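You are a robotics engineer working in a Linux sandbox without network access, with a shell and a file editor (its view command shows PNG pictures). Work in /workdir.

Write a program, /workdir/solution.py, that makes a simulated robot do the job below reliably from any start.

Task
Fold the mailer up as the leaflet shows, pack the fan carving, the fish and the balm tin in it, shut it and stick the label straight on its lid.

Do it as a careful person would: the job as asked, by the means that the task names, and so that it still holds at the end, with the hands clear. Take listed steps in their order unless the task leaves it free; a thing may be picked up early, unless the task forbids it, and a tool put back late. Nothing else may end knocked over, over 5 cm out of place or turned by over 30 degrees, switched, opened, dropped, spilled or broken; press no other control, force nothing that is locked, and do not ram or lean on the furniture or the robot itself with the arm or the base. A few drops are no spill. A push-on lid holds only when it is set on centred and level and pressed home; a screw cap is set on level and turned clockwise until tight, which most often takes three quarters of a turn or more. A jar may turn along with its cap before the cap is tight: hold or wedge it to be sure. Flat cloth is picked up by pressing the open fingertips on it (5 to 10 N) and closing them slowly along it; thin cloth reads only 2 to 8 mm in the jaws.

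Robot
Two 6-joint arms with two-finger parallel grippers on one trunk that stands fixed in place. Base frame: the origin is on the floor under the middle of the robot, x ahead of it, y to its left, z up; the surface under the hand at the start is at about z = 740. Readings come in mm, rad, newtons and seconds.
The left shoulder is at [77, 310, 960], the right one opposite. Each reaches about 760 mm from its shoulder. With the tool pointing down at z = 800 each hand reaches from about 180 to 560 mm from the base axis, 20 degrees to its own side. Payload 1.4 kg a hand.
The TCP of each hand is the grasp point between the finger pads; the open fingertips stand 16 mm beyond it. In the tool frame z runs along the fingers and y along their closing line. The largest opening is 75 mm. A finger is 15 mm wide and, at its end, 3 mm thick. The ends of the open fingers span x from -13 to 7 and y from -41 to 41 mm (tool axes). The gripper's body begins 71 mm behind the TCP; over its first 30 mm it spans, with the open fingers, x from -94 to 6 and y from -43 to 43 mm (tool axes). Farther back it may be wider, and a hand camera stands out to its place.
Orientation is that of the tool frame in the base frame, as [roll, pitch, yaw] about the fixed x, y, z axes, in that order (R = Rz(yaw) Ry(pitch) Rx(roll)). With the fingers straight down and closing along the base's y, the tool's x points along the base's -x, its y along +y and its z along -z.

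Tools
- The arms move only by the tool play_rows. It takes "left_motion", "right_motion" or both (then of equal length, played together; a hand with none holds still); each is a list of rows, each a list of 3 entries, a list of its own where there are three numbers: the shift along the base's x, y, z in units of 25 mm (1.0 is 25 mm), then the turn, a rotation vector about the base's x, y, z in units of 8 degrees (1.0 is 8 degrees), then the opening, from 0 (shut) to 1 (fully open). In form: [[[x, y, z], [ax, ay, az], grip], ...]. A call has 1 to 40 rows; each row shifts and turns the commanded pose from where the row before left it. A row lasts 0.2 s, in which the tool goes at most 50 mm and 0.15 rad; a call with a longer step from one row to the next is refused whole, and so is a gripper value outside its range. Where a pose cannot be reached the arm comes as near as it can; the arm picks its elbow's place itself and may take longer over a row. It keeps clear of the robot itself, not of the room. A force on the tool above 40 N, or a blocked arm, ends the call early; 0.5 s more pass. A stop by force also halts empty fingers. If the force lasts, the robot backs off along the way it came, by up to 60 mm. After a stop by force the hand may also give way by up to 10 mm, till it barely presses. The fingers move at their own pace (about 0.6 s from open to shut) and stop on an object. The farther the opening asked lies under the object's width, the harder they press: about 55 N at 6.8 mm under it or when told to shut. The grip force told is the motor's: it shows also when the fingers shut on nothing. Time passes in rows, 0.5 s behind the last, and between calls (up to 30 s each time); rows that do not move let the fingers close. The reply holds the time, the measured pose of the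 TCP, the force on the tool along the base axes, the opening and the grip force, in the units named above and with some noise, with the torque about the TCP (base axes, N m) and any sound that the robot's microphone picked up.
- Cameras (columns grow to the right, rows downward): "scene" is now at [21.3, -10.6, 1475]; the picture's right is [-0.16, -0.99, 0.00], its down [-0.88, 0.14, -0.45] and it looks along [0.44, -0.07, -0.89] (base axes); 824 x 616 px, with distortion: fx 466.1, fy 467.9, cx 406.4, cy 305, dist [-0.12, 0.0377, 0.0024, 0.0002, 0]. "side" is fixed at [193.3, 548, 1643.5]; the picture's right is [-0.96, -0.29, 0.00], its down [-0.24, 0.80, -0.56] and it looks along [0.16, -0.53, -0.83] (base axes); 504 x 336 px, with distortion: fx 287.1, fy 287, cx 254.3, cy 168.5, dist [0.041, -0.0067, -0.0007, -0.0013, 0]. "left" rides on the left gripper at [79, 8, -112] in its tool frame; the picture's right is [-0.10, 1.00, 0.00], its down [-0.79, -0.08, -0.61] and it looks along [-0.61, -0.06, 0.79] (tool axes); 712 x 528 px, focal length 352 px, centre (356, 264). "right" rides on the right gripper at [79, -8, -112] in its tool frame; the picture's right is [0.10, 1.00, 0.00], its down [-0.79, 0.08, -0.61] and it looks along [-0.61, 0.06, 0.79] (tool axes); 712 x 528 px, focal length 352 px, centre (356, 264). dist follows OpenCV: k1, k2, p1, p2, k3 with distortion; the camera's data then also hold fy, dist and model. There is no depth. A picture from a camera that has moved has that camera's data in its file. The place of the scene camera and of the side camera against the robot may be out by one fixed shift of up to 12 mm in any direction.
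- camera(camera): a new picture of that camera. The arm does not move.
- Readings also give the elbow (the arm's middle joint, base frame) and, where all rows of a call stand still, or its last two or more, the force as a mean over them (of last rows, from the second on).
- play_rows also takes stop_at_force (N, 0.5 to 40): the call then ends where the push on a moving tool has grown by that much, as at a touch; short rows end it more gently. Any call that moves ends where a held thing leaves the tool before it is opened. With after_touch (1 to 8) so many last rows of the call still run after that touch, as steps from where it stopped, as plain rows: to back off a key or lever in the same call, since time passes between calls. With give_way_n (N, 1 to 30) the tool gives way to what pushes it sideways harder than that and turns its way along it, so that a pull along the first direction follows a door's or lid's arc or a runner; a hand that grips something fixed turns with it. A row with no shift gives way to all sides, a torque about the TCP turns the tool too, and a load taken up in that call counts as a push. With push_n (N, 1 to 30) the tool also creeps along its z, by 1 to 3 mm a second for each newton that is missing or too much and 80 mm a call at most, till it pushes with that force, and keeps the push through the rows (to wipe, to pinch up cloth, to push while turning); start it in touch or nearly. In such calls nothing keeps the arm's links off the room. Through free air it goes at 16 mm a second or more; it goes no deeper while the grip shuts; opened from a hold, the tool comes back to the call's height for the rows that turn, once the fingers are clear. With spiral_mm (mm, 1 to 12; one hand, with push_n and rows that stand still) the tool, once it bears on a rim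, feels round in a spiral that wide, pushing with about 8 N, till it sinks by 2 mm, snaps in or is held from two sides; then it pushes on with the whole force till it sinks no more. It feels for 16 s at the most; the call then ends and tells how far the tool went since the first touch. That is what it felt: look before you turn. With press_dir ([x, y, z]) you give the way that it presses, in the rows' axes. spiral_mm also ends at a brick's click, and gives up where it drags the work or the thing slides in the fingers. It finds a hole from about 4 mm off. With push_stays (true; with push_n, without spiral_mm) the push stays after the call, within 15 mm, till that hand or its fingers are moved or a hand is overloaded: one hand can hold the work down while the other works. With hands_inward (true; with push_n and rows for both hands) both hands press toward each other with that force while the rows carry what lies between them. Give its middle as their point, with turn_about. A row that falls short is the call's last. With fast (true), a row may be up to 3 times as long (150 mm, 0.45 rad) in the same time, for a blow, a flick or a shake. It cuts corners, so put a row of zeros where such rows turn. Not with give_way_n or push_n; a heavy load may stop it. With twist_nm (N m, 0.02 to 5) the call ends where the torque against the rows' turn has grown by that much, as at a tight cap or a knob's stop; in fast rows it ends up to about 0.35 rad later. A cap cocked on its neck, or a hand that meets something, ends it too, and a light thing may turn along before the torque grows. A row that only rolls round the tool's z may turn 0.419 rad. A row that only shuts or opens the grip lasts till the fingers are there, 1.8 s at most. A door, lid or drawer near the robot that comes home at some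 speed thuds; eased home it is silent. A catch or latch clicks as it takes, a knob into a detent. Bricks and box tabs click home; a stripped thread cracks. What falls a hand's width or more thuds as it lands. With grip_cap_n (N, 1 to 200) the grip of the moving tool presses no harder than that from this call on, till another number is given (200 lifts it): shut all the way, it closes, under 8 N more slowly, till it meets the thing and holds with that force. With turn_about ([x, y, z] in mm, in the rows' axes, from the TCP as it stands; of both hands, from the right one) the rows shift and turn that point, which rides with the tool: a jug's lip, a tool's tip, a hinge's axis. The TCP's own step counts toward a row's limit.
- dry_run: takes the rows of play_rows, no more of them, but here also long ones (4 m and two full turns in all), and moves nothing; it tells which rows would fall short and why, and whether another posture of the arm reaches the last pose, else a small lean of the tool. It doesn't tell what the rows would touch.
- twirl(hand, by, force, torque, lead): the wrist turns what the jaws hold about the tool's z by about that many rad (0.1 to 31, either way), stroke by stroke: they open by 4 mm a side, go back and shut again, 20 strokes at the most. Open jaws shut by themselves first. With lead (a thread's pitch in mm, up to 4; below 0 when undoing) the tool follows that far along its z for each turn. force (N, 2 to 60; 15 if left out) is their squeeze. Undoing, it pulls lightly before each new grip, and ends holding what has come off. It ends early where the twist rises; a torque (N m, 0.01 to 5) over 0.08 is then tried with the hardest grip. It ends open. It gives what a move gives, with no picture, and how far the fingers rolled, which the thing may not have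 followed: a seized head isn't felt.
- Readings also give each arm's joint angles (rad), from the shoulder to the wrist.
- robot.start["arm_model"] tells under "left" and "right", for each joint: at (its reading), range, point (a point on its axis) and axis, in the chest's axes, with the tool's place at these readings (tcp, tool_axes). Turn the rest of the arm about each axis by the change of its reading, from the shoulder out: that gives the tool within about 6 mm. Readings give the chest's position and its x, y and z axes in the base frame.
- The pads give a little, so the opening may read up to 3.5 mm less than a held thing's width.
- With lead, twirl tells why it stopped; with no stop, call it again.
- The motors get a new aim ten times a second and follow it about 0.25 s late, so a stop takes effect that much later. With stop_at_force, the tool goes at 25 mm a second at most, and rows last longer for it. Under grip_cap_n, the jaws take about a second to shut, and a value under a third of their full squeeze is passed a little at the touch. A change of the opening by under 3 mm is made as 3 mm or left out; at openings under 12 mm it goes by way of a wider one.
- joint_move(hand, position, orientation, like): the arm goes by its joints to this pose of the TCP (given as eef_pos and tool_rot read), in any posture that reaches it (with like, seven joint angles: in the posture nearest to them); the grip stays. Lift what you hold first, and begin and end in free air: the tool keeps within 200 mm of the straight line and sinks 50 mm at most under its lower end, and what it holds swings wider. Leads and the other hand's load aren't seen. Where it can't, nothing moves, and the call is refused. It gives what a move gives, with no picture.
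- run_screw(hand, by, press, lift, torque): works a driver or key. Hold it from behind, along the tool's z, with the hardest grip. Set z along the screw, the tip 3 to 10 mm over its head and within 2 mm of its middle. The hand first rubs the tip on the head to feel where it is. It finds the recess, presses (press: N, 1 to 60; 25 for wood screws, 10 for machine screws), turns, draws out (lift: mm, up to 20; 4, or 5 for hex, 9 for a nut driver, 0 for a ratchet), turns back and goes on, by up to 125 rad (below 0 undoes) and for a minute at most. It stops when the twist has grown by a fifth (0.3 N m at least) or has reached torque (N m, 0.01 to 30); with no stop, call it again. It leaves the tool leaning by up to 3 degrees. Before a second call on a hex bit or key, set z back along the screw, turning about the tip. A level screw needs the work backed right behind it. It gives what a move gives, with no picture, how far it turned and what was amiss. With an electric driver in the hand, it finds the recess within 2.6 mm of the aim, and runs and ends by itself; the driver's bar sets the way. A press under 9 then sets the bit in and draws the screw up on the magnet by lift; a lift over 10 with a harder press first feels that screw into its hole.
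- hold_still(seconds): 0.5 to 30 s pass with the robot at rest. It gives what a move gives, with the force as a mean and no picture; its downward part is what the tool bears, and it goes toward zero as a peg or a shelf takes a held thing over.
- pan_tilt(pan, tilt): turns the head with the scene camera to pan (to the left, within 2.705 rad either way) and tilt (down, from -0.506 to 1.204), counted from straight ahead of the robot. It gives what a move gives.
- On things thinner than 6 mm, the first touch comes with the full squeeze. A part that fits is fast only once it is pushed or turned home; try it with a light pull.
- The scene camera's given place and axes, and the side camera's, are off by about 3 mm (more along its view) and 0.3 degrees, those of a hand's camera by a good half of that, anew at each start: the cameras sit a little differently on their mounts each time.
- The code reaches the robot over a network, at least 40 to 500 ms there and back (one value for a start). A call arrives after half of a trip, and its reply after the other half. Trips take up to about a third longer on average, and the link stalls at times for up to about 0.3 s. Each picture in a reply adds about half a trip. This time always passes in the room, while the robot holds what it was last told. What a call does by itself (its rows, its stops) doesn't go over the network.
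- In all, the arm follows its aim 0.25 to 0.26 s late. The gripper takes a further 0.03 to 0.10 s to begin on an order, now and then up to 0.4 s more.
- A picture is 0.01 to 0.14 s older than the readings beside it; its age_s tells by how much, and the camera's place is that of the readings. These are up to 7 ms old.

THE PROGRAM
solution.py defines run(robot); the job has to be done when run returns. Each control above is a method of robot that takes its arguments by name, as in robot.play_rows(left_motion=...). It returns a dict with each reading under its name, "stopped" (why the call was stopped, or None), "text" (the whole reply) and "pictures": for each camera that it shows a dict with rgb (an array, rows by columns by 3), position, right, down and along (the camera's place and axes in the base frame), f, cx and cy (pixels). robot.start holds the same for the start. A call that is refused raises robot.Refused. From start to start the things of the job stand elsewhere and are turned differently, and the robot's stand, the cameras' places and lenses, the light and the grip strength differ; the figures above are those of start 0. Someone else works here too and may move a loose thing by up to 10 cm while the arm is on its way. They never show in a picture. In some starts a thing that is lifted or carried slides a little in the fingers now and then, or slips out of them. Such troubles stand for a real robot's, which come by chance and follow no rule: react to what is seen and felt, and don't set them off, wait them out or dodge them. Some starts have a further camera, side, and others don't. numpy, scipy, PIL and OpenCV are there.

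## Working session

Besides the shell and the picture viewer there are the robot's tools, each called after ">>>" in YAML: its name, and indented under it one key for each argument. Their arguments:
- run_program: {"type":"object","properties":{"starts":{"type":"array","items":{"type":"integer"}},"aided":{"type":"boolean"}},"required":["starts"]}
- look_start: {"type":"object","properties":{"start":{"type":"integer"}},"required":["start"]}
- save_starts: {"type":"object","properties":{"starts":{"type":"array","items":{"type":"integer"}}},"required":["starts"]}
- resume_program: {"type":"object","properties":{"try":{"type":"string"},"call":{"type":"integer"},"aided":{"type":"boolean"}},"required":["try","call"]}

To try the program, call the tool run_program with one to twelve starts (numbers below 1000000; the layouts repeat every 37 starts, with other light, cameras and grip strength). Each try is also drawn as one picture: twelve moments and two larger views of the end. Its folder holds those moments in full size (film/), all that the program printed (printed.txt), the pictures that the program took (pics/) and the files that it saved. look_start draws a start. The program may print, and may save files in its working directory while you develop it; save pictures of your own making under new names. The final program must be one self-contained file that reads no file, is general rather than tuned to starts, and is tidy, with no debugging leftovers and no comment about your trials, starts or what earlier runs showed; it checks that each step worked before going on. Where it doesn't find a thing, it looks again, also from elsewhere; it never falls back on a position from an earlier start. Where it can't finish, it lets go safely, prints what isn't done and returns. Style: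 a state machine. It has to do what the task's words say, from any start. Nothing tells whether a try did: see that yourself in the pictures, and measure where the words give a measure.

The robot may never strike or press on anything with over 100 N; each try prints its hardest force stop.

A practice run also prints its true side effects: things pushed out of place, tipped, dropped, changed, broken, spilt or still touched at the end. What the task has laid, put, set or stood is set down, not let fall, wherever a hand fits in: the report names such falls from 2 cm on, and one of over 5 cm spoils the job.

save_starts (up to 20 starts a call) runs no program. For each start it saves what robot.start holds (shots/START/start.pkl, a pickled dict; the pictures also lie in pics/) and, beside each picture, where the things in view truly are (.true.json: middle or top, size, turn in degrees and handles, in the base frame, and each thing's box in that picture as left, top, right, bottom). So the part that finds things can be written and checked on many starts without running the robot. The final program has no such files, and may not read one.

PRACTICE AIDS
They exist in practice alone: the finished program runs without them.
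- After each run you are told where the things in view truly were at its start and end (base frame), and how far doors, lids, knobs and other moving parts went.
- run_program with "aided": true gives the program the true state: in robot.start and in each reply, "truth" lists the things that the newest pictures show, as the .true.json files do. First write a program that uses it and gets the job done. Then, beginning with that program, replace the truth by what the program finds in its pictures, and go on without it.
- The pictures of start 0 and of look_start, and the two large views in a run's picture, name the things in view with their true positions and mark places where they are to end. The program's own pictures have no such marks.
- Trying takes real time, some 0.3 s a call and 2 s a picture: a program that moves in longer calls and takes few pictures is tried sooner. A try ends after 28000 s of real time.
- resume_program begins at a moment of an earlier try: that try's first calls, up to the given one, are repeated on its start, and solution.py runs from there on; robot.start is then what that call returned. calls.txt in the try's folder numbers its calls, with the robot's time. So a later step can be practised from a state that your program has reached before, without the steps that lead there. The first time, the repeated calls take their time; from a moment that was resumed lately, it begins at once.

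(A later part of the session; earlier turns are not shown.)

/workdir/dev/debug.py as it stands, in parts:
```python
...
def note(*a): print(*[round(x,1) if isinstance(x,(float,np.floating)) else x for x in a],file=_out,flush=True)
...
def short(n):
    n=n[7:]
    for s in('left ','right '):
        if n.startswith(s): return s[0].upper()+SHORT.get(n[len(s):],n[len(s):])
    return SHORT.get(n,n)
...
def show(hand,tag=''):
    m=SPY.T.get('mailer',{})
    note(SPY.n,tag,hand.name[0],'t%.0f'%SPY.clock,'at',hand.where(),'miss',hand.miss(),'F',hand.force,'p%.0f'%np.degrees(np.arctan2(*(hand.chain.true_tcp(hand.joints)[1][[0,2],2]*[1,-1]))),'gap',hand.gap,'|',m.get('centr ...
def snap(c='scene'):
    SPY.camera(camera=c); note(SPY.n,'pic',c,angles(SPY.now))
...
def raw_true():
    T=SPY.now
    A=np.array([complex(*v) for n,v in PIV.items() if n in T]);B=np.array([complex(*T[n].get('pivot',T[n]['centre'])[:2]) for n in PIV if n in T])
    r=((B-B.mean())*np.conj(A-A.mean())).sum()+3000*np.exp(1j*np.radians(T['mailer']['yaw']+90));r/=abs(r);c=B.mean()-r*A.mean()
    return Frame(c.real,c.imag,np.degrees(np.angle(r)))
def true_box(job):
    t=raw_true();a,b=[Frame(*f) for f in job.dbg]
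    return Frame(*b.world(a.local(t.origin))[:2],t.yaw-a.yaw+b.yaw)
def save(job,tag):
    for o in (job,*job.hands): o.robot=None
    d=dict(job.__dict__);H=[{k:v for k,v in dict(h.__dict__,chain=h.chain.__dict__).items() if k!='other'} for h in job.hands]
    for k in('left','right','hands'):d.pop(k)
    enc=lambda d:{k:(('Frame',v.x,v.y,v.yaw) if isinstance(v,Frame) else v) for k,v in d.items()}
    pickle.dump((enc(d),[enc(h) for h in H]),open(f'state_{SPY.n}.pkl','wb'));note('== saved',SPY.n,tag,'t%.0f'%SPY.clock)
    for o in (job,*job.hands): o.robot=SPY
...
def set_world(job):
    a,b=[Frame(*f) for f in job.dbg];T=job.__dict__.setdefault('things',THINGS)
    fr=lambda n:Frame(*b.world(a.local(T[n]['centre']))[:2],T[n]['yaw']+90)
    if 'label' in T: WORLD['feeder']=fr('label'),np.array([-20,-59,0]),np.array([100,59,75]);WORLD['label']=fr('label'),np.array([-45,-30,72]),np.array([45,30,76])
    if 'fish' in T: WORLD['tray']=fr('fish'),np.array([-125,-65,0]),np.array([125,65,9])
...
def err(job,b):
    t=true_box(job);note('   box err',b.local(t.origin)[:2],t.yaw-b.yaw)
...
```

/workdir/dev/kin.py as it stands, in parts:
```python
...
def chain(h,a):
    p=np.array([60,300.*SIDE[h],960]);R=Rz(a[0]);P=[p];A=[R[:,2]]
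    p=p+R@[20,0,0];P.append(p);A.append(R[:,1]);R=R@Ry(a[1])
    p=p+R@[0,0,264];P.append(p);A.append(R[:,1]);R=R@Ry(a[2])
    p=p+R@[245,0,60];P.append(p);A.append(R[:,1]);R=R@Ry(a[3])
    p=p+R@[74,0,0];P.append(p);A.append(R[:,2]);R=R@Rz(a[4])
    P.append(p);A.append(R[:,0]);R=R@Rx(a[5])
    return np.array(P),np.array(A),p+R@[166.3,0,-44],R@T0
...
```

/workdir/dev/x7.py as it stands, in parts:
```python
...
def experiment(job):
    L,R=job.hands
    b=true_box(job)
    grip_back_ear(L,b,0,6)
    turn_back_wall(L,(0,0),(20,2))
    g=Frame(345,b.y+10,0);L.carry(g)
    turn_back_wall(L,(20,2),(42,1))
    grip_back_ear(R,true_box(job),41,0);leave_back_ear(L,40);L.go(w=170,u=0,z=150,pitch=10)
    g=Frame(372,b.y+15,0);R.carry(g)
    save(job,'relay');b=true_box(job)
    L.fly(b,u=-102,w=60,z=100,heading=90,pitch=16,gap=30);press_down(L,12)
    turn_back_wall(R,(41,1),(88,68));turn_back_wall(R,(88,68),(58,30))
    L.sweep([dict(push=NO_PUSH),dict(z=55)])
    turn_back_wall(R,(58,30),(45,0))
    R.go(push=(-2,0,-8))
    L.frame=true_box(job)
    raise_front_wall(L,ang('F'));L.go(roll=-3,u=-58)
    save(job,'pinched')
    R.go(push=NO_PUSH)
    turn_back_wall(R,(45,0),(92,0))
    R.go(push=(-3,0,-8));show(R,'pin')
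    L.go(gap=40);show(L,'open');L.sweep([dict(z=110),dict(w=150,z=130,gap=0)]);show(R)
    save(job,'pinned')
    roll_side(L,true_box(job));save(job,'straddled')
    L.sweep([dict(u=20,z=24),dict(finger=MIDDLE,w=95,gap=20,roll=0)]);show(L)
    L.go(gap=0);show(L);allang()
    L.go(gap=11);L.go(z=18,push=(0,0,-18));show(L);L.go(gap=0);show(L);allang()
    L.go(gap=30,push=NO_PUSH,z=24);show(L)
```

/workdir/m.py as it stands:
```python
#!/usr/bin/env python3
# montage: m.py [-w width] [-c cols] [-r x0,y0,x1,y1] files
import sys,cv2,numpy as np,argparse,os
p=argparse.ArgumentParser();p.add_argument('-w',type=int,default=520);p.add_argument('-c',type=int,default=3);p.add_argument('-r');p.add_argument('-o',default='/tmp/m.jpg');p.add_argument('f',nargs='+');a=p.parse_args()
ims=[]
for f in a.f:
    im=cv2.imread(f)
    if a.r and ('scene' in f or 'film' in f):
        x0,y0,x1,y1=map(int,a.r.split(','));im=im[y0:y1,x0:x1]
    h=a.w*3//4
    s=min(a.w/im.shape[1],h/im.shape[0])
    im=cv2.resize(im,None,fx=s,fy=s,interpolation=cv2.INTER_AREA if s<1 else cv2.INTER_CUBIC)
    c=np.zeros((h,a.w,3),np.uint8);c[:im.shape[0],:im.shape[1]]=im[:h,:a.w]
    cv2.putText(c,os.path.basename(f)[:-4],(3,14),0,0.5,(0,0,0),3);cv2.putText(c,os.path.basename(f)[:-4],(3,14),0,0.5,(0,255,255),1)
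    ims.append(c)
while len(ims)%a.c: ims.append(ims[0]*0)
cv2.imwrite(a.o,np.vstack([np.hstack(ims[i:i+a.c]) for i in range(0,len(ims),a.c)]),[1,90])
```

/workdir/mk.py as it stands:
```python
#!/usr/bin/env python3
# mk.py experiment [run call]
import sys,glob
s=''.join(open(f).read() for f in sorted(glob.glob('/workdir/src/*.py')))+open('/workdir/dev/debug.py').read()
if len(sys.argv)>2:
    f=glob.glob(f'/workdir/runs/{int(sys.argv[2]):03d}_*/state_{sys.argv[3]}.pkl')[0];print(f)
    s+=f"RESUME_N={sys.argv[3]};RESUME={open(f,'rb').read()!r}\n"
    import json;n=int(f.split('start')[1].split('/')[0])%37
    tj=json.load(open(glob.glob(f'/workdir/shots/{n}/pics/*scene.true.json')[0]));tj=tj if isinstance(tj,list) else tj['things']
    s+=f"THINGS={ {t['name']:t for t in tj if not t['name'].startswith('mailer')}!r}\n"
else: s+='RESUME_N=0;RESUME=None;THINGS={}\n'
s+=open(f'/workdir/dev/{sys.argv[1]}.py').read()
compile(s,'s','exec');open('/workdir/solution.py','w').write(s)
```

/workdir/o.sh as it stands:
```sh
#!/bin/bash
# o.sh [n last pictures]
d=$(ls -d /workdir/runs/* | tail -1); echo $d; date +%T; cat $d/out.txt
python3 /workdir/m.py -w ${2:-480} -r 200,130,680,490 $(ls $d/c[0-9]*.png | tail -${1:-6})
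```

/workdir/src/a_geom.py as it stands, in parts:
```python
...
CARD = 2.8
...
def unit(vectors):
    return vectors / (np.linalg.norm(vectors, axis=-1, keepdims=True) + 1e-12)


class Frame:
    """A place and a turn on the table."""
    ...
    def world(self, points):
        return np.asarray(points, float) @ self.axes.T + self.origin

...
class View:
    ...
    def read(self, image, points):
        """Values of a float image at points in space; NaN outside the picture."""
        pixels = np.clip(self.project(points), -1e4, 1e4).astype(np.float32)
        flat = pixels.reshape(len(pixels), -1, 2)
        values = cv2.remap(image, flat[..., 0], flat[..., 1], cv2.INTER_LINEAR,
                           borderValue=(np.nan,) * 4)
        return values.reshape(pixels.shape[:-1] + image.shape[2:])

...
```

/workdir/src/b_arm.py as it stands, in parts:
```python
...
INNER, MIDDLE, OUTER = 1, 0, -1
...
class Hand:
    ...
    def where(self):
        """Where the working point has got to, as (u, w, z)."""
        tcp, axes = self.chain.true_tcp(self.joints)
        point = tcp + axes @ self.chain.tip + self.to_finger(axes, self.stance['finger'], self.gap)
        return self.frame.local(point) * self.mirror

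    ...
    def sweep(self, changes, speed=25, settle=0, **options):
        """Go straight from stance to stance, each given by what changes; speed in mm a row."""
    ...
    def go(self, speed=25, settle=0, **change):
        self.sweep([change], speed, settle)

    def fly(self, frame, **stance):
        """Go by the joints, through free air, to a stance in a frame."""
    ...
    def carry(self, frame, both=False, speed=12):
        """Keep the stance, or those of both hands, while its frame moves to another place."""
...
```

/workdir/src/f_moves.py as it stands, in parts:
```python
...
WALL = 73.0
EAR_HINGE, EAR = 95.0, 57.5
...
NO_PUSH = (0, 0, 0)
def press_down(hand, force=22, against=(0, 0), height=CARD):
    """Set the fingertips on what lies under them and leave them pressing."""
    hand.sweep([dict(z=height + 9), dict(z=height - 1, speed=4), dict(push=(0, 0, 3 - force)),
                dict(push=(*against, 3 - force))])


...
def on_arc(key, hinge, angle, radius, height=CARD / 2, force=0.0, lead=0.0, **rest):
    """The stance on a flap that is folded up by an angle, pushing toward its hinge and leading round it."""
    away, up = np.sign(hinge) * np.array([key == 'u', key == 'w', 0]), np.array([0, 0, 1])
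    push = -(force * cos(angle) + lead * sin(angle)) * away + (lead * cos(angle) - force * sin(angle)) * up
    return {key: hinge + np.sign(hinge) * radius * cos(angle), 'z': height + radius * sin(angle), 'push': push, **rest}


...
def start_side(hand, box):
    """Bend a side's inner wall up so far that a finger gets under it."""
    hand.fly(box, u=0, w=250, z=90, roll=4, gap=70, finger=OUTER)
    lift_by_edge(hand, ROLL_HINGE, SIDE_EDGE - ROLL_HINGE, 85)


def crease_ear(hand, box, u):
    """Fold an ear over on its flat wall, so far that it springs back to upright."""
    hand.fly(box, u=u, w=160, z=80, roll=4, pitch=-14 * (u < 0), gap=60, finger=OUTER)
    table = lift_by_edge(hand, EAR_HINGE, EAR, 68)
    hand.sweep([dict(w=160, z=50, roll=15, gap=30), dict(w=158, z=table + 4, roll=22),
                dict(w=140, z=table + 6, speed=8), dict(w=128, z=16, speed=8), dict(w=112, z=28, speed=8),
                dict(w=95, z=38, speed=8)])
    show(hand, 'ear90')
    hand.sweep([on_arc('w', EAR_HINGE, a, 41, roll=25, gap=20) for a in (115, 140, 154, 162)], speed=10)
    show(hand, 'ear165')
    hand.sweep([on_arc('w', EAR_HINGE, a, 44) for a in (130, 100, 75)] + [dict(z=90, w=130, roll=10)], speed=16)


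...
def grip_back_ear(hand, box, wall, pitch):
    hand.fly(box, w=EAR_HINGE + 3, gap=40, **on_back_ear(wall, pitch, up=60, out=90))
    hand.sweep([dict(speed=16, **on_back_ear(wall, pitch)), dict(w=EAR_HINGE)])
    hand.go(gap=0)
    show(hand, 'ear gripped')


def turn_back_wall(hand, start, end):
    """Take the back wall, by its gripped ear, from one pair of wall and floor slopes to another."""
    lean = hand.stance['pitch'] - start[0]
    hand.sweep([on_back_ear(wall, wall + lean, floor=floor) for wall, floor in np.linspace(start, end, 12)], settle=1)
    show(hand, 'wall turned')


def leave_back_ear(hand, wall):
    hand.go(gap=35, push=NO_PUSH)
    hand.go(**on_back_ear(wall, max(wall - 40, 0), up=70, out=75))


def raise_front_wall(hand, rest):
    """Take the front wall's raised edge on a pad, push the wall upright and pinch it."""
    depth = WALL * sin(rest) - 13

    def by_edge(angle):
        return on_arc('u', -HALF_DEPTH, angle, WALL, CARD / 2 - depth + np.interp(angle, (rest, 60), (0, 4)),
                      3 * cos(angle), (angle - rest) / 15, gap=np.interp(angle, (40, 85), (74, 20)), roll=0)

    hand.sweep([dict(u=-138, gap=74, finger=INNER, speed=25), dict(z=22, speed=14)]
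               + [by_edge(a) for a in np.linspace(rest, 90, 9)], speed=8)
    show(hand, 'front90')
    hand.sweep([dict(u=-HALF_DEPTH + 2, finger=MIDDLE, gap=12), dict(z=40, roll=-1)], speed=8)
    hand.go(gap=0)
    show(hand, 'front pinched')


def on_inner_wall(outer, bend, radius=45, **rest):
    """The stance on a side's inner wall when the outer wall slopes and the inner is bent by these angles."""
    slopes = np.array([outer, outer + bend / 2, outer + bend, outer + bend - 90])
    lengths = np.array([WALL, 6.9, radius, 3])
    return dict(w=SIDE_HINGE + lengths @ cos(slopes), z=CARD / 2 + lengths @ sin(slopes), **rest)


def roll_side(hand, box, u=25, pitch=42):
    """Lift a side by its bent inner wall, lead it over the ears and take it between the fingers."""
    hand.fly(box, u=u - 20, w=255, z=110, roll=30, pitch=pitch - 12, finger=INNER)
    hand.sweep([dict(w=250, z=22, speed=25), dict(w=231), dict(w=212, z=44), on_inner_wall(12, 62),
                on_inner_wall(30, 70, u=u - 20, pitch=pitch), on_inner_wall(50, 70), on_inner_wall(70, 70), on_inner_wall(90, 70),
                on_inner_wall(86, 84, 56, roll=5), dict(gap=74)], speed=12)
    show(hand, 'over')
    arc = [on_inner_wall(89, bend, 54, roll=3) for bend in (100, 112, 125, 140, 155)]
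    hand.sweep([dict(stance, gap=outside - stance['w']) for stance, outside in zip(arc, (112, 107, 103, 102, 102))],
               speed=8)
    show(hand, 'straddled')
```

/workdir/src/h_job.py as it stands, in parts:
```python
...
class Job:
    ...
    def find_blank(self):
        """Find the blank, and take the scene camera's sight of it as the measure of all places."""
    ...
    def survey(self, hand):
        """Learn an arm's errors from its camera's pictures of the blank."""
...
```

```bash
cd /workdir && python3 - <<'E'
s=open('src/f_moves.py').read()
s=s.replace("for a in (115, 140, 154, 162)], speed=10)","for a in (115, 140, 158, 172)], speed=10)")
s=s.replace("dict(z=40, roll=-1)], speed=8)","dict(z=40, roll=-1, push=NO_PUSH)], speed=8)")
open('src/f_moves.py','w').write(s)
s=open('dev/x7.py').read()
s=s.replace('''    grip_back_ear(L,b,0,6)
''','''    for H in (R,L):
        H.other.fly(b,u=0,w=200,z=130)
        for u in (-84,88):
            H.fly(true_box(job),u=u,w=130,z=90,roll=22,pitch=-14*(u<0),gap=20,finger=OUTER)
            H.sweep([dict(w=112,z=32),dict(w=95,z=38)]+[on_arc('w', EAR_HINGE, a, 41, roll=25, gap=20) for a in (115, 140, 158, 172)], speed=10);show(H,'flat')
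            H.sweep([on_arc('w', EAR_HINGE, a, 44) for a in (130, 100, 75)] + [dict(z=90, w=130, roll=10)], speed=16);show(H,'rest')
    R.fly(b,u=0,w=180,z=130,heading=20)
    save(job,'ears');b=true_box(job)
    grip_back_ear(L,b,0,6)
''').replace("L.go(roll=-3,u=-58)","").replace("    R.go(push=NO_PUSH)\n","    R.frame=true_box(job);R.go(push=NO_PUSH)\n")
open('dev/x7.py','w').write(s)
E
./mk.py x7 37 191
```

```text
/workdir/runs/037_start28/state_191.pkl
```

>>> resume_program:
  try: "037_start28"
  call: 191
  aided: true

```text
start 28: the program ran to its end; ended at 375 s after 108 calls; force stops 0; side effects: parcel right front ear is still touched; parcel right back ear is still touched; parcel left front ear is still touched; picture: runs/049_start28/film.png
truly, at the start (base frame, mm): mailer middle [341.0, -122.0, 741.0], turned -86.0 degrees; fan carving middle [563.0, 209.0, 757.0], turned -92.0 degrees; mailer inside top [345.0, -122.0, 743.0], turned -86.0 degrees; fish middle [483.0, 213.0, 757.0], turned -92.0 degrees; balm tin middle [403.0, 215.0, 757.0], turned -92.0 degrees; label middle [462.0, -435.0, 815.0], turned -90.0 degrees; mailer front wall middle [243.0, -130.0, 741.0], turned to 0.0 degrees (shut 90.0, open 0.0); mailer back wall middle [439.0, -115.0, 741.0], turned to -0.0 degrees (shut 90.0, open 0.0); mailer right outer wall middle [351.0, -257.0, 741.0], turned to 0.0 degrees (shut 90.0, open 0.0); mailer left outer wall middle [331.0, 12.0, 741.0], turned to 0.0 degrees (shut 90.0, open 0.0); yellow duster middle [308.0, 366.0, 758.0], its own corners [[218.0, 404.0, 741.0], [199.0, 359.0, 741.0], [398.0, 365.0, 741.0], [348.0, 435.0, 743.0]], 31% lying open; mailer right front ear middle [253.0, -252.0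, 741.0], turned to -0.0 degrees (shut 90.0, open 0.0); mailer left front ear middle [235.0, -7.0, 741.0], turned to -0.0 degrees (shut 90.0, open 0.0); mailer right back ear middle [446.0, -238.0, 741.0], turned to 0.0 degrees (shut 90.0, open 0.0); mailer left back ear middle [428.0, 7.0, 741.0], turned to 0.0 degrees (shut 90.0, open 0.0); mailer right wall top middle [354.0, -297.0, 741.0], turned to 0.0 degrees (shut 90.0, open 0.0)
truly, at the end (base frame, mm): mailer middle [358.0, -131.0, 741.0], turned -89.0 degrees; fan carving middle [563.0, 209.0, 757.0], turned -92.0 degrees; mailer inside top [362.0, -131.0, 743.0], turned -89.0 degrees; fish middle [483.0, 213.0, 757.0], turned -92.0 degrees; balm tin middle [403.0, 215.0, 757.0], turned -92.0 degrees; label middle [462.0, -435.0, 815.0], turned -90.0 degrees; mailer right back ear middle [392.0, -225.0, 776.0], turned to 91.3 degrees (shut 90.0, open 0.0); mailer left back ear middle [389.0, -32.0, 776.0], turned to 83.6 degrees (shut 90.0, open 0.0); mailer left outer wall middle [355.0, 4.0, 742.0], turned to 0.0 degrees (shut 90.0, open 0.0); mailer left front ear middle [313.0, -18.0, 778.0], turned to 47.7 degrees (shut 90.0, open 0.0); mailer right front ear middle [324.0, -228.0, 778.0], turned to 87.4 degrees (shut 90.0, open 0.0); mailer right outer wall middle [360.0, -266.0, 742.0], turned to 0.0 degrees (shut 90.0, open 0.0); mailer left wall top middle [354.0, 44.0, 742.0], turned to 5.7 degrees (shut 90.0, open 0.0); mailer right wall top middle [361.0, -306.0, 742.0], turned to 3.8 degrees (shut 90.0, open 0.0); mailer right lid wing middle [418.0, -244.0, 874.0], turned to 0.2 degrees (shut 90.0, open 0.0); mailer back wall middle [418.0, -130.0, 778.0], turned to 91.6 degrees (shut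 90.0, open 0.0)
truly, parts that move: mailer front wall turns from 90 (shut) to 0 (open) degrees: 0 at the start, 0 to 88.1 on the way, 87.8 at the end; mailer back wall turns from 90 (shut) to 0 (open) degrees: -0 at the start, -0.1 to 91.9 on the way, 91.6 at the end; mailer right outer wall turns from 90 (shut) to 0 (open) degrees: 0 at the start, 0 to 0.3 on the way, 0 at the end; mailer left outer wall turns from 90 (shut) to 0 (open) degrees: 0 at the start, 0 to 1.3 on the way, 0 at the end; mailer right front ear turns from 90 (shut) to 0 (open) degrees: -0 at the start, -0 to 163.1 on the way, 87.4 at the end; mailer left front ear turns from 90 (shut) to 0 (open) degrees: -0 at the start, -0 to 83.6 on the way, 47.7 at the end; mailer right back ear turns from 90 (shut) to 0 (open) degrees: 0 at the start, 0 to 170.3 on the way, 91.3 at the end; mailer left back ear turns from 90 (shut) to 0 (open) degrees: 0 at the start, 0 to 164 on the way, 83.6 at the end
```

```bash
cd /workdir && ./o.sh 4 2>/dev/null
```

```text
/workdir/runs/049_start28
12:07:26
197 flat r t246 at [-88.9  48.8  12. ] miss [-4.9 -5.6  4.9] F [-0.4  0.4  3.5] p-15 gap 19.6 | [301.0, -106.0, 742.0] -95.0 0 Rfe=162 Li=31 Rt=4 Lt=6 Ri=35 Lfe=83 Lbe=83
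199 rest r t248 at [-82.4 127.9  90.9] miss [ 1.6 -2.1  0.9] F [ 1.1 -0.1 -2.5] p-14 gap 20.0 | [302.0, -105.0, 742.0] -95.0 0 Rfe=88 Li=31 Ri=35 Rt=4 Lt=6 Lfe=83 Lbe=83
  NEAR 203 right card 7 step 15/16 finger right back ear
203 flat r t255 at [87.8 51.1  9.7] miss [-0.2 -3.3  2.6] F [-0.5 -0.1  3.2] p2 gap 19.6 | [304.0, -94.0, 741.0] -95.0 0 Rbe=170 Li=31 Lt=6 Rt=4 Lbe=82
205 rest r t258 at [ 89.1 127.7  91.7] miss [ 1.1 -2.3  1.7] F [ 0.8  0.6 -2.1] p1 gap 20.0 | [304.0, -93.0, 741.0] -95.0 0 Rbe=92 Li=31 Ri=35 Rt=4 Lt=6 Lfe=83 Lbe=82
211 flat l t266 at [-81.6  53.    7.6] miss [ 2.4 -1.4  0.5] F [-1.1  1.3  2.1] p-17 gap 20.4 | [298.0, -132.0, 742.0] -91.0 0 Lfe=84 Lt=6 Ri=34 Li=31 Rt=4 Lbe=82 Rfe=88
213 rest l t269 at [-82.9 130.2  90.5] miss [1.1 0.2 0.5] F [-1.3  1.  -2.4] p-15 gap 20.4 | [298.0, -130.0, 742.0] -92.0 0 Lfe=64 Li=31 Ri=34 Lt=6 Rt=4 Rbe=91 Rfe=88 Lbe=82
217 flat l t276 at [90.8 48.4 12.5] miss [ 2.8 -6.   5.4] F [-0.8 -0.2  3.4] p-1 gap 19.6 | [299.0, -148.0, 741.0] -91.0 0 Lbe=163 Ri=34 Lt=6 Rt=4 Rbe=91
219 rest l t279 at [ 91.4 128.2  90.2] miss [ 3.4 -1.8  0.2] F [-5.9  5.   0.6] p0 gap 20.0 | [298.0, -148.0, 742.0] -91.0 0 Lbe=88 Ri=34 Li=31 Lt=6 Rt=4 Rfe=88 Rbe=91
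== saved 221 ears t280
227 ear gripped l t286 at [99.6 95.6 31.1] miss [1.1 0.6 0.5] F [-6.2  6.7  1. ] p6 gap 2.2 | [298.0, -147.0, 741.0] -91.0 0 Lbe=90 Lt=6 Ri=34 Rt=4 Li=31
229 wall turned l t289 at [85.9 94.7 42.1] miss [-0.  -0.3 -1.1] F [ 5.6 -5.8  0.6] p26 gap 2.2 | [296.0, -147.0, 742.0] -91.0 1 Lbe=90 B=19 Lt=6 Ri=34 Li=31 Rt=4
233 wall turned l t294 at [67.  94.3 44.6] miss [-1.9 -0.7 -0.5] F [ 0.3 -4.2  3.9] p48 gap 2.2 | [329.0, -138.0, 741.0] -91.0 0 Lbe=90 B=42 Lt=6 Li=31 Ri=34 Rt=4 Rfe=88
239 ear gripped r t299 at [71.2 95.5 50.2] miss [1.5 0.5 1.8] F [-5.  -1.7  1.2] p-0 gap 2.2 | [330.0, -138.0, 742.0] -91.0 0 Lbe=90 Rbe=91 B=42 Lt=6 Rt=4 Li=31
== saved 247 relay t305
253 wall turned r t316 at [-43.2  97.6 148.9] miss [0.9 2.6 0.9] F [ 4.1 -0.6  0.2] p47 gap 2.2 | [318.0, -136.0, 797.0] -89.0 63 Rbe=92 Lfe=65 F=63 Lo=1 B=25 Lt=6 Rt=4
255 wall turned r t319 at [ 34.2  97.3 108.2] miss [-5.   2.3  0.2] F [-5.4 -1.4 -0.8] p16 gap 2.2 | [344.0, -135.0, 771.0] -89.0 29 Rbe=91 Lfe=65 F=28 B=28 Lo=1 Rt=4 Lt=6
259 wall turned r t324 at [62.  96.  51.3] miss [-4.4  1.   3. ] F [-5.5 -0.4  1.2] p3 gap 2.2 | [354.0, -133.0, 742.0] -89.0 1 Rbe=91 Lfe=65 F=28 B=44 Rt=4 Ri=34 Lo=1
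263 front90 l t331 at [-64.2  64.7  57.2] miss [-2.7  4.7  0.4] F [-6.7  6.3  0.7] p-1 gap 20.0 | [357.0, -130.0, 742.0] -91.0 0 Rbe=90 Lfe=65 F=81 B=44 Rfe=88 Rt=4
  STOP 265 stopped in row 5 (left hand): the held thing left the tool; the commanded pose is now the measured one
269 front pinched l t341 at [-58.   59.9  40.6] miss [ 1.5 -0.1  0.6] F [0.3 0.3 5.9] p2 gap 3.0 | [355.0, -132.0, 741.0] -90.0 0 Rbe=90 Lfe=65 F=88 B=44 Rfe=88 Rt=4
== saved 269 pinched t341
273 wall turned r t345 at [35.3 95.1 36.6] miss [5.1 0.1 5.1] F [-1.2 -1.2 12.6] p53 gap 2.2 | [358.0, -131.0, 742.0] -89.0 0 Rbe=91 Lfe=65 Rfe=87 F=88 Rt=4 Lbe=88 B=92
275 pin r t346 at [34.3 94.8 35.7] miss [ 4.1 -0.2  4.2] F [ 0.3 -2.  12.1] p52 gap 2.2 | [358.0, -131.0, 742.0] -89.0 0 Rbe=91 Lfe=65 Rfe=87 F=88 Rt=4 Lbe=88 B=92
277 open l t348 at [-57.2  61.4  38.9] miss [ 2.3  1.4 -1.1] F [ 0.8 -1.   1.5] p2 gap 40.0 | [358.0, -131.0, 742.0] -89.0 0 Rbe=91 Lfe=65 Rfe=87 F=88 Rt=4 Lbe=88 B=92
279  r t350 at [34.5 94.8 35.3] miss [ 4.3 -0.2  3.8] F [ 0.6 -1.5 14. ] p52 gap 2.2 | [358.0, -131.0, 742.0] -89.0 0 Rbe=91 Rfe=87 Rt=4 B=92 Ri=34 Lfe=65 F=88
== saved 279 pinned t350
285 over l t365 at [ 4.7 44.9 89.8] miss [-0.3  0.5 -2.5] F [ 0.6 -5.  -0.5] p42 gap 74.4 | [358.0, -131.0, 741.0] -89.0 0 Rbe=91 Rfe=87 Lfe=65 Lbe=88 Rt=4 B=92
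287 straddled l t368 at [ 8.1 67.3 30.8] miss [3.1 0.9 2. ] F [-0.1 -0.2  4.7] p43 gap 35.5 | [358.0, -131.0, 741.0] -89.0 0 Rbe=91 Lbe=88 Lfe=43 Rfe=87 Rt=4 Lt=6 B=92
== saved 287 straddled t368
289  l t369 at [20.5 95.1 23.3] miss [ 0.5  0.1 -0.7] F [ 1.8 -3.  -1.4] p42 gap 20.4 | [358.0, -131.0, 741.0] -89.0 0 Rbe=91 Lbe=88 Lfe=50 Rfe=87 Lt=6 Rt=4 B=92
291  l t370 at [19.5 96.2 22.7] miss [-0.5  1.2 -1.3] F [-1.5  1.4  0.3] p42 gap 2.2 | [358.0, -131.0, 742.0] -89.0 0 Rbe=91 Lbe=89 Lfe=54 Rfe=87 Lt=6 Rt=4 B=92
[('Rbe', 91.3), ('Lbe', 89.0), ('Lfe', 54.0), ('Lo', 0.1), ('Rfe', 87.4), ('Ro', 0.0), ('Lt', 5.7), ('Rt', 3.8), ('Rw', 0.2), ('B', 91.7)]
295  l t373 at [ 10.5 106.1   4.1] miss [ -9.5  11.1 -13.9] F [0.2 0.4 4.4] p40 gap 11.1 | [358.0, -131.0, 741.0] -89.0 0 Rbe=91 Lbe=81 Rfe=87 Lfe=21 Lt=6 Rt=4 Li=34
297  l t374 at [10.5 99.   4.4] miss [ -9.5   4.  -13.6] F [-1.6  0.6  5. ] p39 gap 2.2 | [358.0, -131.0, 741.0] -89.0 0 Rbe=91 Lbe=87 Rfe=87 Lfe=25 Lt=6 Rt=4 B=92
[('Rbe', 91.3), ('Lbe', 87.0), ('Lo', 0.0), ('Rfe', 87.4), ('Lfe', 25.3), ('Ro', 0.0), ('Lt', 5.7), ('Rt', 3.8), ('Rw', 0.2), ('B', 91.6)]
299  l t375 at [19.4 97.7 22.2] miss [-0.6  2.7 -1.8] F [ 0.1 -0.2 -3. ] p41 gap 30.0 | [358.0, -131.0, 741.0] -89.0 0 Rbe=91 Lbe=84 Lfe=48 Rfe=87 Lt=6 Rt=4 B=92
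```

```bash
cd /workdir && python3 - <<'E'
s=open('src/f_moves.py').read()
s=s.replace("for a in (115, 140, 158, 172)], speed=10)","for a in (115, 140, 156, 168)], speed=10)")
i=s.index('def roll_side')
s=s[:i]+'''def lift_side(hand, box):
    """Pinch a side's bent inner wall and draw the outer wall up by it, so that it stays half raised."""
    hand.fly(box, u=-15, w=275, z=110, roll=35, pitch=12, gap=50)
    hand.sweep([dict(w=222, z=34), on_inner_wall(0, 55, 52, 0, gap=14), dict(gap=0)], speed=16)
    show(hand, 'pinched')
    hand.sweep([on_inner_wall(outer, 90 - roll - outer, 52, 0, roll=roll, pitch=12 + outer / 5)
                for outer, roll in np.linspace((10, 29), (78, -12), 8)], speed=16)
    show(hand, 'lifted')
    hand.go(gap=40)
    hand.sweep([dict(w=125, z=165), dict(w=200, z=150, roll=30, gap=0)])
    show(hand, 'let go')


def roll_side(hand, u=5, pitch=42):
    """Lead a half raised side over the ears and take it between the fingers."""
    hand.sweep([dict(w=195, z=92, u=u, pitch=pitch, speed=20), on_inner_wall(37, 38, 42), on_inner_wall(55, 50), on_inner_wall(75, 62),
                on_inner_wall(90, 70), on_inner_wall(87, 84, 52, roll=5), dict(gap=74)], speed=12)
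    show(hand, 'over')
    arc = [on_inner_wall(89, bend, 52, roll=3) for bend in (100, 112, 125, 140, 155)]
    hand.sweep([dict(stance, gap=outside - stance['w']) for stance, outside in zip(arc, (112, 107, 103, 102, 102))],
               speed=8)
    show(hand, 'straddled')


def drag(hands, box, goal):
    """Slide the flat blank to a goal under the fingertips of both hands."""
    for hand in hands:
        hand.fly(box, u=0, w=135, z=45, gap=30)
        hand.sweep([dict(z=12), dict(z=2, speed=3), dict(push=(0, 0, -4))])
        hand.chain.tip[2] += hand.where()[2] - CARD + 0.7
        spot = hand.mirror * [0, 135, 0]
        hand.go(z=CARD, push=(0, 0, -7))
        hand.stance['push'] = unit(goal.world(spot) - box.world(spot)) @ goal.axes * hand.mirror * 5 - [0, 0, 7]
    hands[0].carry(goal, both=True)
    for hand in hands:
        u, w, _ = hand.where()
        hand.sweep([dict(u=u, w=w, push=(0, 0, -2)), dict(z=10, push=NO_PUSH), dict(z=60)])
'''
s=s.replace("def on_inner_wall(outer, bend, radius=45, **rest):","def on_inner_wall(outer, bend, radius=45, off=3, **rest):").replace("[WALL, 6.9, radius, 3]","[WALL, 6.9, radius, off]")
open('src/f_moves.py','w').write(s)
E
cat >> dev/debug.py <<'E'
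def allang(): note([(short(n),t['now']) for n,t in SPY.now.items() if 'now' in t])
def pipeline(job,steps):
    names=[f.__name__ for f in steps];done=getattr(job,'done',None)
    for f in steps[names.index(done)+1 if done else 0:]:
        f(job,*job.hands);job.done=f.__name__;save(job,job.done)
E
grep -n "dbg" dev/x*.py | head -3
cat > dev/p1.py <<'E'
def surveyed(job,L,R):
    job.find_blank();t=raw_true();job.dbg=[(f.x,f.y,f.yaw) for f in (t,job.box)];set_world(job)
    for H in job.hands: job.survey(H)
def dragged(job,L,R):
    goal=Frame(303,np.clip(job.box.y,-130,0),0)
    for k in range(4):
        b=true_box(job)
        if k and abs(b.yaw)<5 and np.linalg.norm(b.origin-goal.origin)<15: break
        drag(job.hands,b,goal);err(job,goal);note(L.chain.tip,R.chain.tip)
def ears(job,L,R):
    for H,W in ((L,R),(R,L)):
        b=true_box(job);W.fly(b,u=0,w=200,z=110)
        H.fly(b,u=45,w=48,z=90,heading=85,pitch=30,gap=74);press_down(H,20,(0,-4))
        start_side(W,true_box(job));err(job,b)
        crease_ear(W,true_box(job),88);show(W,'ear done');err(job,b)
        W.go(w=160);H.sweep([dict(push=NO_PUSH),dict(z=20),dict(u=-10)]);press_down(H,20,(0,-4))
        crease_ear(W,true_box(job),-84);show(W,'ear done');err(job,b)
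        H.sweep([dict(push=NO_PUSH),dict(z=90),dict(w=120)])
    R.go(w=180,z=130,heading=20,pitch=0);snap()
def relay(job,L,R):
    b=true_box(job)
    grip_back_ear(L,b,0,6)
    turn_back_wall(L,(0,0),(20,2))
    L.carry(Frame(345,b.y+10,0))
    turn_back_wall(L,(20,2),(42,1))
    grip_back_ear(R,true_box(job),41,3);leave_back_ear(L,40);L.go(w=170,u=0,z=150,pitch=10)
    R.carry(Frame(374,b.y+15,0))
def pinched(job,L,R):
    L.fly(true_box(job),u=-102,w=60,z=100,heading=90,pitch=16,gap=30);press_down(L,12)
    turn_back_wall(R,(41,1),(88,68));turn_back_wall(R,(88,68),(58,30))
    L.sweep([dict(push=NO_PUSH),dict(z=55)])
    turn_back_wall(R,(58,30),(45,0))
    R.go(push=(-2,0,-8))
    L.frame=true_box(job)
    raise_front_wall(L,28)
def pinned(job,L,R):
    R.frame=true_box(job);R.go(push=NO_PUSH)
    turn_back_wall(R,(45,0),(90,0))
    R.go(push=(-3,0,-8));show(R,'pin')
    L.go(gap=40);L.sweep([dict(z=110),dict(w=150,z=130,gap=0)]);show(R)
def lifted(job,L,R): lift_side(L,true_box(job));snap()
def straddled(job,L,R): L.frame=true_box(job);roll_side(L)
def locked(job,L,R):
    L.sweep([dict(u=20,z=24),dict(finger=MIDDLE,w=95,gap=20,roll=0)]);show(L)
    L.go(gap=0);show(L);allang()
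    L.go(gap=11);L.go(z=18,push=(0,0,-18));show(L);L.go(gap=0);show(L);allang()
    L.go(gap=30,push=NO_PUSH,z=24);show(L)
def experiment(job): pipeline(job,[surveyed,dragged,ears,relay,pinched,pinned,lifted,straddled,locked])
E
./mk.py p1
```

```text
dev/x1.py:9:    job.dbg=(raw_true(),job.box); job.dbg=[(f.x,f.y,f.yaw) for f in job.dbg]
```

>>> run_program:
  starts: [28,5]
  aided: true

```text
start 28: the program ran to its end; ended at 334 s after 298 calls; force stops 0; side effects: parcel right back ear is still touched; parcel left inner is still touched; picture: runs/050_start28/film.png
truly, at the start (base frame, mm): mailer middle [341.0, -122.0, 741.0], turned -86.0 degrees; fan carving middle [563.0, 209.0, 757.0], turned -92.0 degrees; mailer inside top [345.0, -122.0, 743.0], turned -86.0 degrees; fish middle [483.0, 213.0, 757.0], turned -92.0 degrees; balm tin middle [403.0, 215.0, 757.0], turned -92.0 degrees; label middle [462.0, -435.0, 815.0], turned -90.0 degrees; mailer front wall middle [243.0, -130.0, 741.0], turned to 0.0 degrees (shut 90.0, open 0.0); mailer back wall middle [439.0, -115.0, 741.0], turned to -0.0 degrees (shut 90.0, open 0.0); mailer right outer wall middle [351.0, -257.0, 741.0], turned to 0.0 degrees (shut 90.0, open 0.0); mailer left outer wall middle [331.0, 12.0, 741.0], turned to 0.0 degrees (shut 90.0, open 0.0); yellow duster middle [308.0, 366.0, 758.0], its own corners [[218.0, 404.0, 741.0], [199.0, 359.0, 741.0], [398.0, 365.0, 741.0], [348.0, 435.0, 743.0]], 31% lying open; mailer right front ear middle [253.0, -252.0, 741.0], turned to -0.0 degrees (shut 90.0, open 0.0); mailer left front ear middle [235.0, -7.0, 741.0], turned to -0.0 degrees (shut 90.0, open 0.0); mailer right back ear middle [446.0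, -238.0, 741.0], turned to 0.0 degrees (shut 90.0, open 0.0); mailer left back ear middle [428.0, 7.0, 741.0], turned to 0.0 degrees (shut 90.0, open 0.0); mailer right wall top middle [354.0, -297.0, 741.0], turned to 0.0 degrees (shut 90.0, open 0.0)
truly, at the end (base frame, mm): mailer middle [361.0, -80.0, 743.0], turned -94.0 degrees; fan carving middle [563.0, 209.0, 757.0], turned -92.0 degrees; mailer inside top [365.0, -81.0, 744.0], turned -94.0 degrees; fish middle [483.0, 213.0, 757.0], turned -92.0 degrees; balm tin middle [403.0, 215.0, 757.0], turned -92.0 degrees; label middle [462.0, -435.0, 815.0], turned -90.0 degrees; mailer right back ear middle [390.0, -182.0, 778.0], turned to 81.5 degrees (shut 90.0, open 0.0); mailer left inner wall middle [367.0, -3.0, 783.0], turned to 59.9 degrees (shut 90.0, open 0.0); mailer left outer wall middle [368.0, 18.0, 780.0], turned to 89.0 degrees (shut 90.0, open 0.0); mailer left wall top middle [368.0, 15.0, 816.0], turned to 95.9 degrees (shut 90.0, open 0.0); mailer left front ear middle [332.0, 17.0, 781.0], turned to 89.4 degrees (shut 90.0, open 0.0); mailer left back ear middle [403.0, 12.0, 780.0], turned to 89.5 degrees (shut 90.0, open 0.0); mailer right front ear middle [318.0, -176.0, 779.0], turned to 83.3 degrees (shut 90.0, open 0.0); mailer right outer wall middle [352.0, -215.0, 742.0], turned to 0.7 degrees (shut 90.0, open 0.0); mailer front wall middle [297.0, -76.0, 779.0], turned to 85.4 degrees (shut 90.0, open 0.0); mailer back wall middle [424.0, -85.0, 779.0], turned to 87.7 degrees (shut 90.0, open 0.0)
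truly, parts that move: mailer front wall turns from 90 (shut) to 0 (open) degrees: 0 at the start, 0 to 89.4 on the way, 85.4 at the end; mailer back wall turns from 90 (shut) to 0 (open) degrees: -0 at the start, -0 to 88.5 on the way, 87.7 at the end; mailer right outer wall turns from 90 (shut) to 0 (open) degrees: 0 at the start, 0 to 11.1 on the way, 0.7 at the end; mailer left outer wall turns from 90 (shut) to 0 (open) degrees: 0 at the start, 0 to 89.1 on the way, 89 at the end; mailer right front ear turns from 90 (shut) to 0 (open) degrees: -0 at the start, -0 to 172 on the way, 83.3 at the end; mailer left front ear turns from 90 (shut) to 0 (open) degrees: -0 at the start, -0 to 167.4 on the way, 89.4 at the end; mailer right back ear turns from 90 (shut) to 0 (open) degrees: 0 at the start, 0 to 172 on the way, 81.5 at the end; mailer left back ear turns from 90 (shut) to 0 (open) degrees: 0 at the start, 0 to 167.3 on the way, 89.5 at the end

start 5: the program ran to its end; ended at 397 s after 280 calls; force stops 0; side effects: parcel right back ear is still touched; parcel left inner is still touched; picture: runs/050_start5/film.png
truly, at the start (base frame, mm): mailer middle [320.0, -18.0, 741.0], turned -88.0 degrees; fan carving middle [500.0, 315.0, 757.0], turned -90.0 degrees; mailer inside top [324.0, -18.0, 743.0], turned -88.0 degrees; fish middle [420.0, 316.0, 757.0], turned -90.0 degrees; balm tin middle [340.0, 315.0, 757.0], turned -90.0 degrees; label middle [413.0, -333.0, 815.0], turned -88.0 degrees; mailer left inner wall middle [312.0, 196.0, 741.0], turned to 0.0 degrees (shut 90.0, open 0.0); mailer front wall middle [222.0, -21.0, 741.0], turned to 0.0 degrees (shut 90.0, open 0.0); mailer left wall top middle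 [314.0, 157.0, 741.0], turned to 0.0 degrees (shut 90.0, open 0.0); mailer left outer wall middle [315.0, 117.0, 741.0], turned to 0.0 degrees (shut 90.0, open 0.0); mailer right front ear middle [227.0, -144.0, 741.0], turned to -0.0 degrees (shut 90.0, open 0.0); order board middle [420.0, 315.0, 744.0], turned -90.0 degrees; mailer right outer wall middle [324.0, -153.0, 741.0], turned to 0.0 degrees (shut 90.0, open 0.0); mailer left back ear middle [412.0, 108.0, 741.0], turned to 0.0 degrees (shut 90.0, open 0.0); mailer back wall middle [418.0, -15.0, 741.0], turned to -0.0 degrees (shut 90.0, open 0.0); mailer left front ear middle [219.0, 101.0, 741.0], turned to -0.0 degrees (shut 90.0, open 0.0)
truly, at the end (base frame, mm): mailer middle [369.0, 27.0, 744.0], turned -95.0 degrees; fan carving middle [500.0, 315.0, 757.0], turned -90.0 degrees; mailer inside top [373.0, 27.0, 746.0], turned -95.0 degrees; fish middle [420.0, 316.0, 757.0], turned -90.0 degrees; balm tin middle [340.0, 315.0, 757.0], turned -90.0 degrees; label middle [413.0, -333.0, 815.0], turned -88.0 degrees; mailer right back ear middle [397.0, -76.0, 779.0], turned to 81.4 degrees (shut 90.0, open 0.0); mailer left inner wall middle [376.0, 99.0, 789.0], turned to 56.3 degrees (shut 90.0, open 0.0); mailer left outer wall middle [378.0, 125.0, 784.0], turned to 88.8 degrees (shut 90.0, open 0.0); mailer right front ear middle [323.0, -70.0, 779.0], turned to 80.2 degrees (shut 90.0, open 0.0); mailer left wall top middle [378.0, 121.0, 820.0], turned to 93.0 degrees (shut 90.0, open 0.0); mailer right outer wall middle [357.0, -107.0, 741.0], turned to 1.7 degrees (shut 90.0, open 0.0); mailer left back ear middle [414.0, 117.0, 784.0], turned to 89.4 degrees (shut 90.0, open 0.0);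 mailer left front ear middle [341.0, 124.0, 785.0], turned to 89.4 degrees (shut 90.0, open 0.0); mailer back wall middle [433.0, 20.0, 781.0], turned to 85.7 degrees (shut 90.0, open 0.0); mailer front wall middle [305.0, 32.0, 780.0], turned to 84.9 degrees (shut 90.0, open 0.0)
truly, parts that move: mailer left inner wall turns from 90 (shut) to 0 (open) degrees: 0 at the start, 0 to 63.9 on the way, 56.3 at the end; mailer front wall turns from 90 (shut) to 0 (open) degrees: 0 at the start, 0 to 90.1 on the way, 84.9 at the end; mailer left wall top turns from 90 (shut) to 0 (open) degrees: 0 at the start, 0 to 97.3 on the way, 93 at the end; mailer left outer wall turns from 90 (shut) to 0 (open) degrees: 0 at the start, 0 to 89.1 on the way, 88.8 at the end; mailer right front ear turns from 90 (shut) to 0 (open) degrees: -0 at the start, -0 to 172 on the way, 80.2 at the end; mailer right outer wall turns from 90 (shut) to 0 (open) degrees: 0 at the start, 0 to 2 on the way, 1.7 at the end; mailer left back ear turns from 90 (shut) to 0 (open) degrees: 0 at the start, 0 to 168.7 on the way, 89.4 at the end; mailer back wall turns from 90 (shut) to 0 (open) degrees: -0 at the start, -0 to 87 on the way, 85.7 at the end
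```

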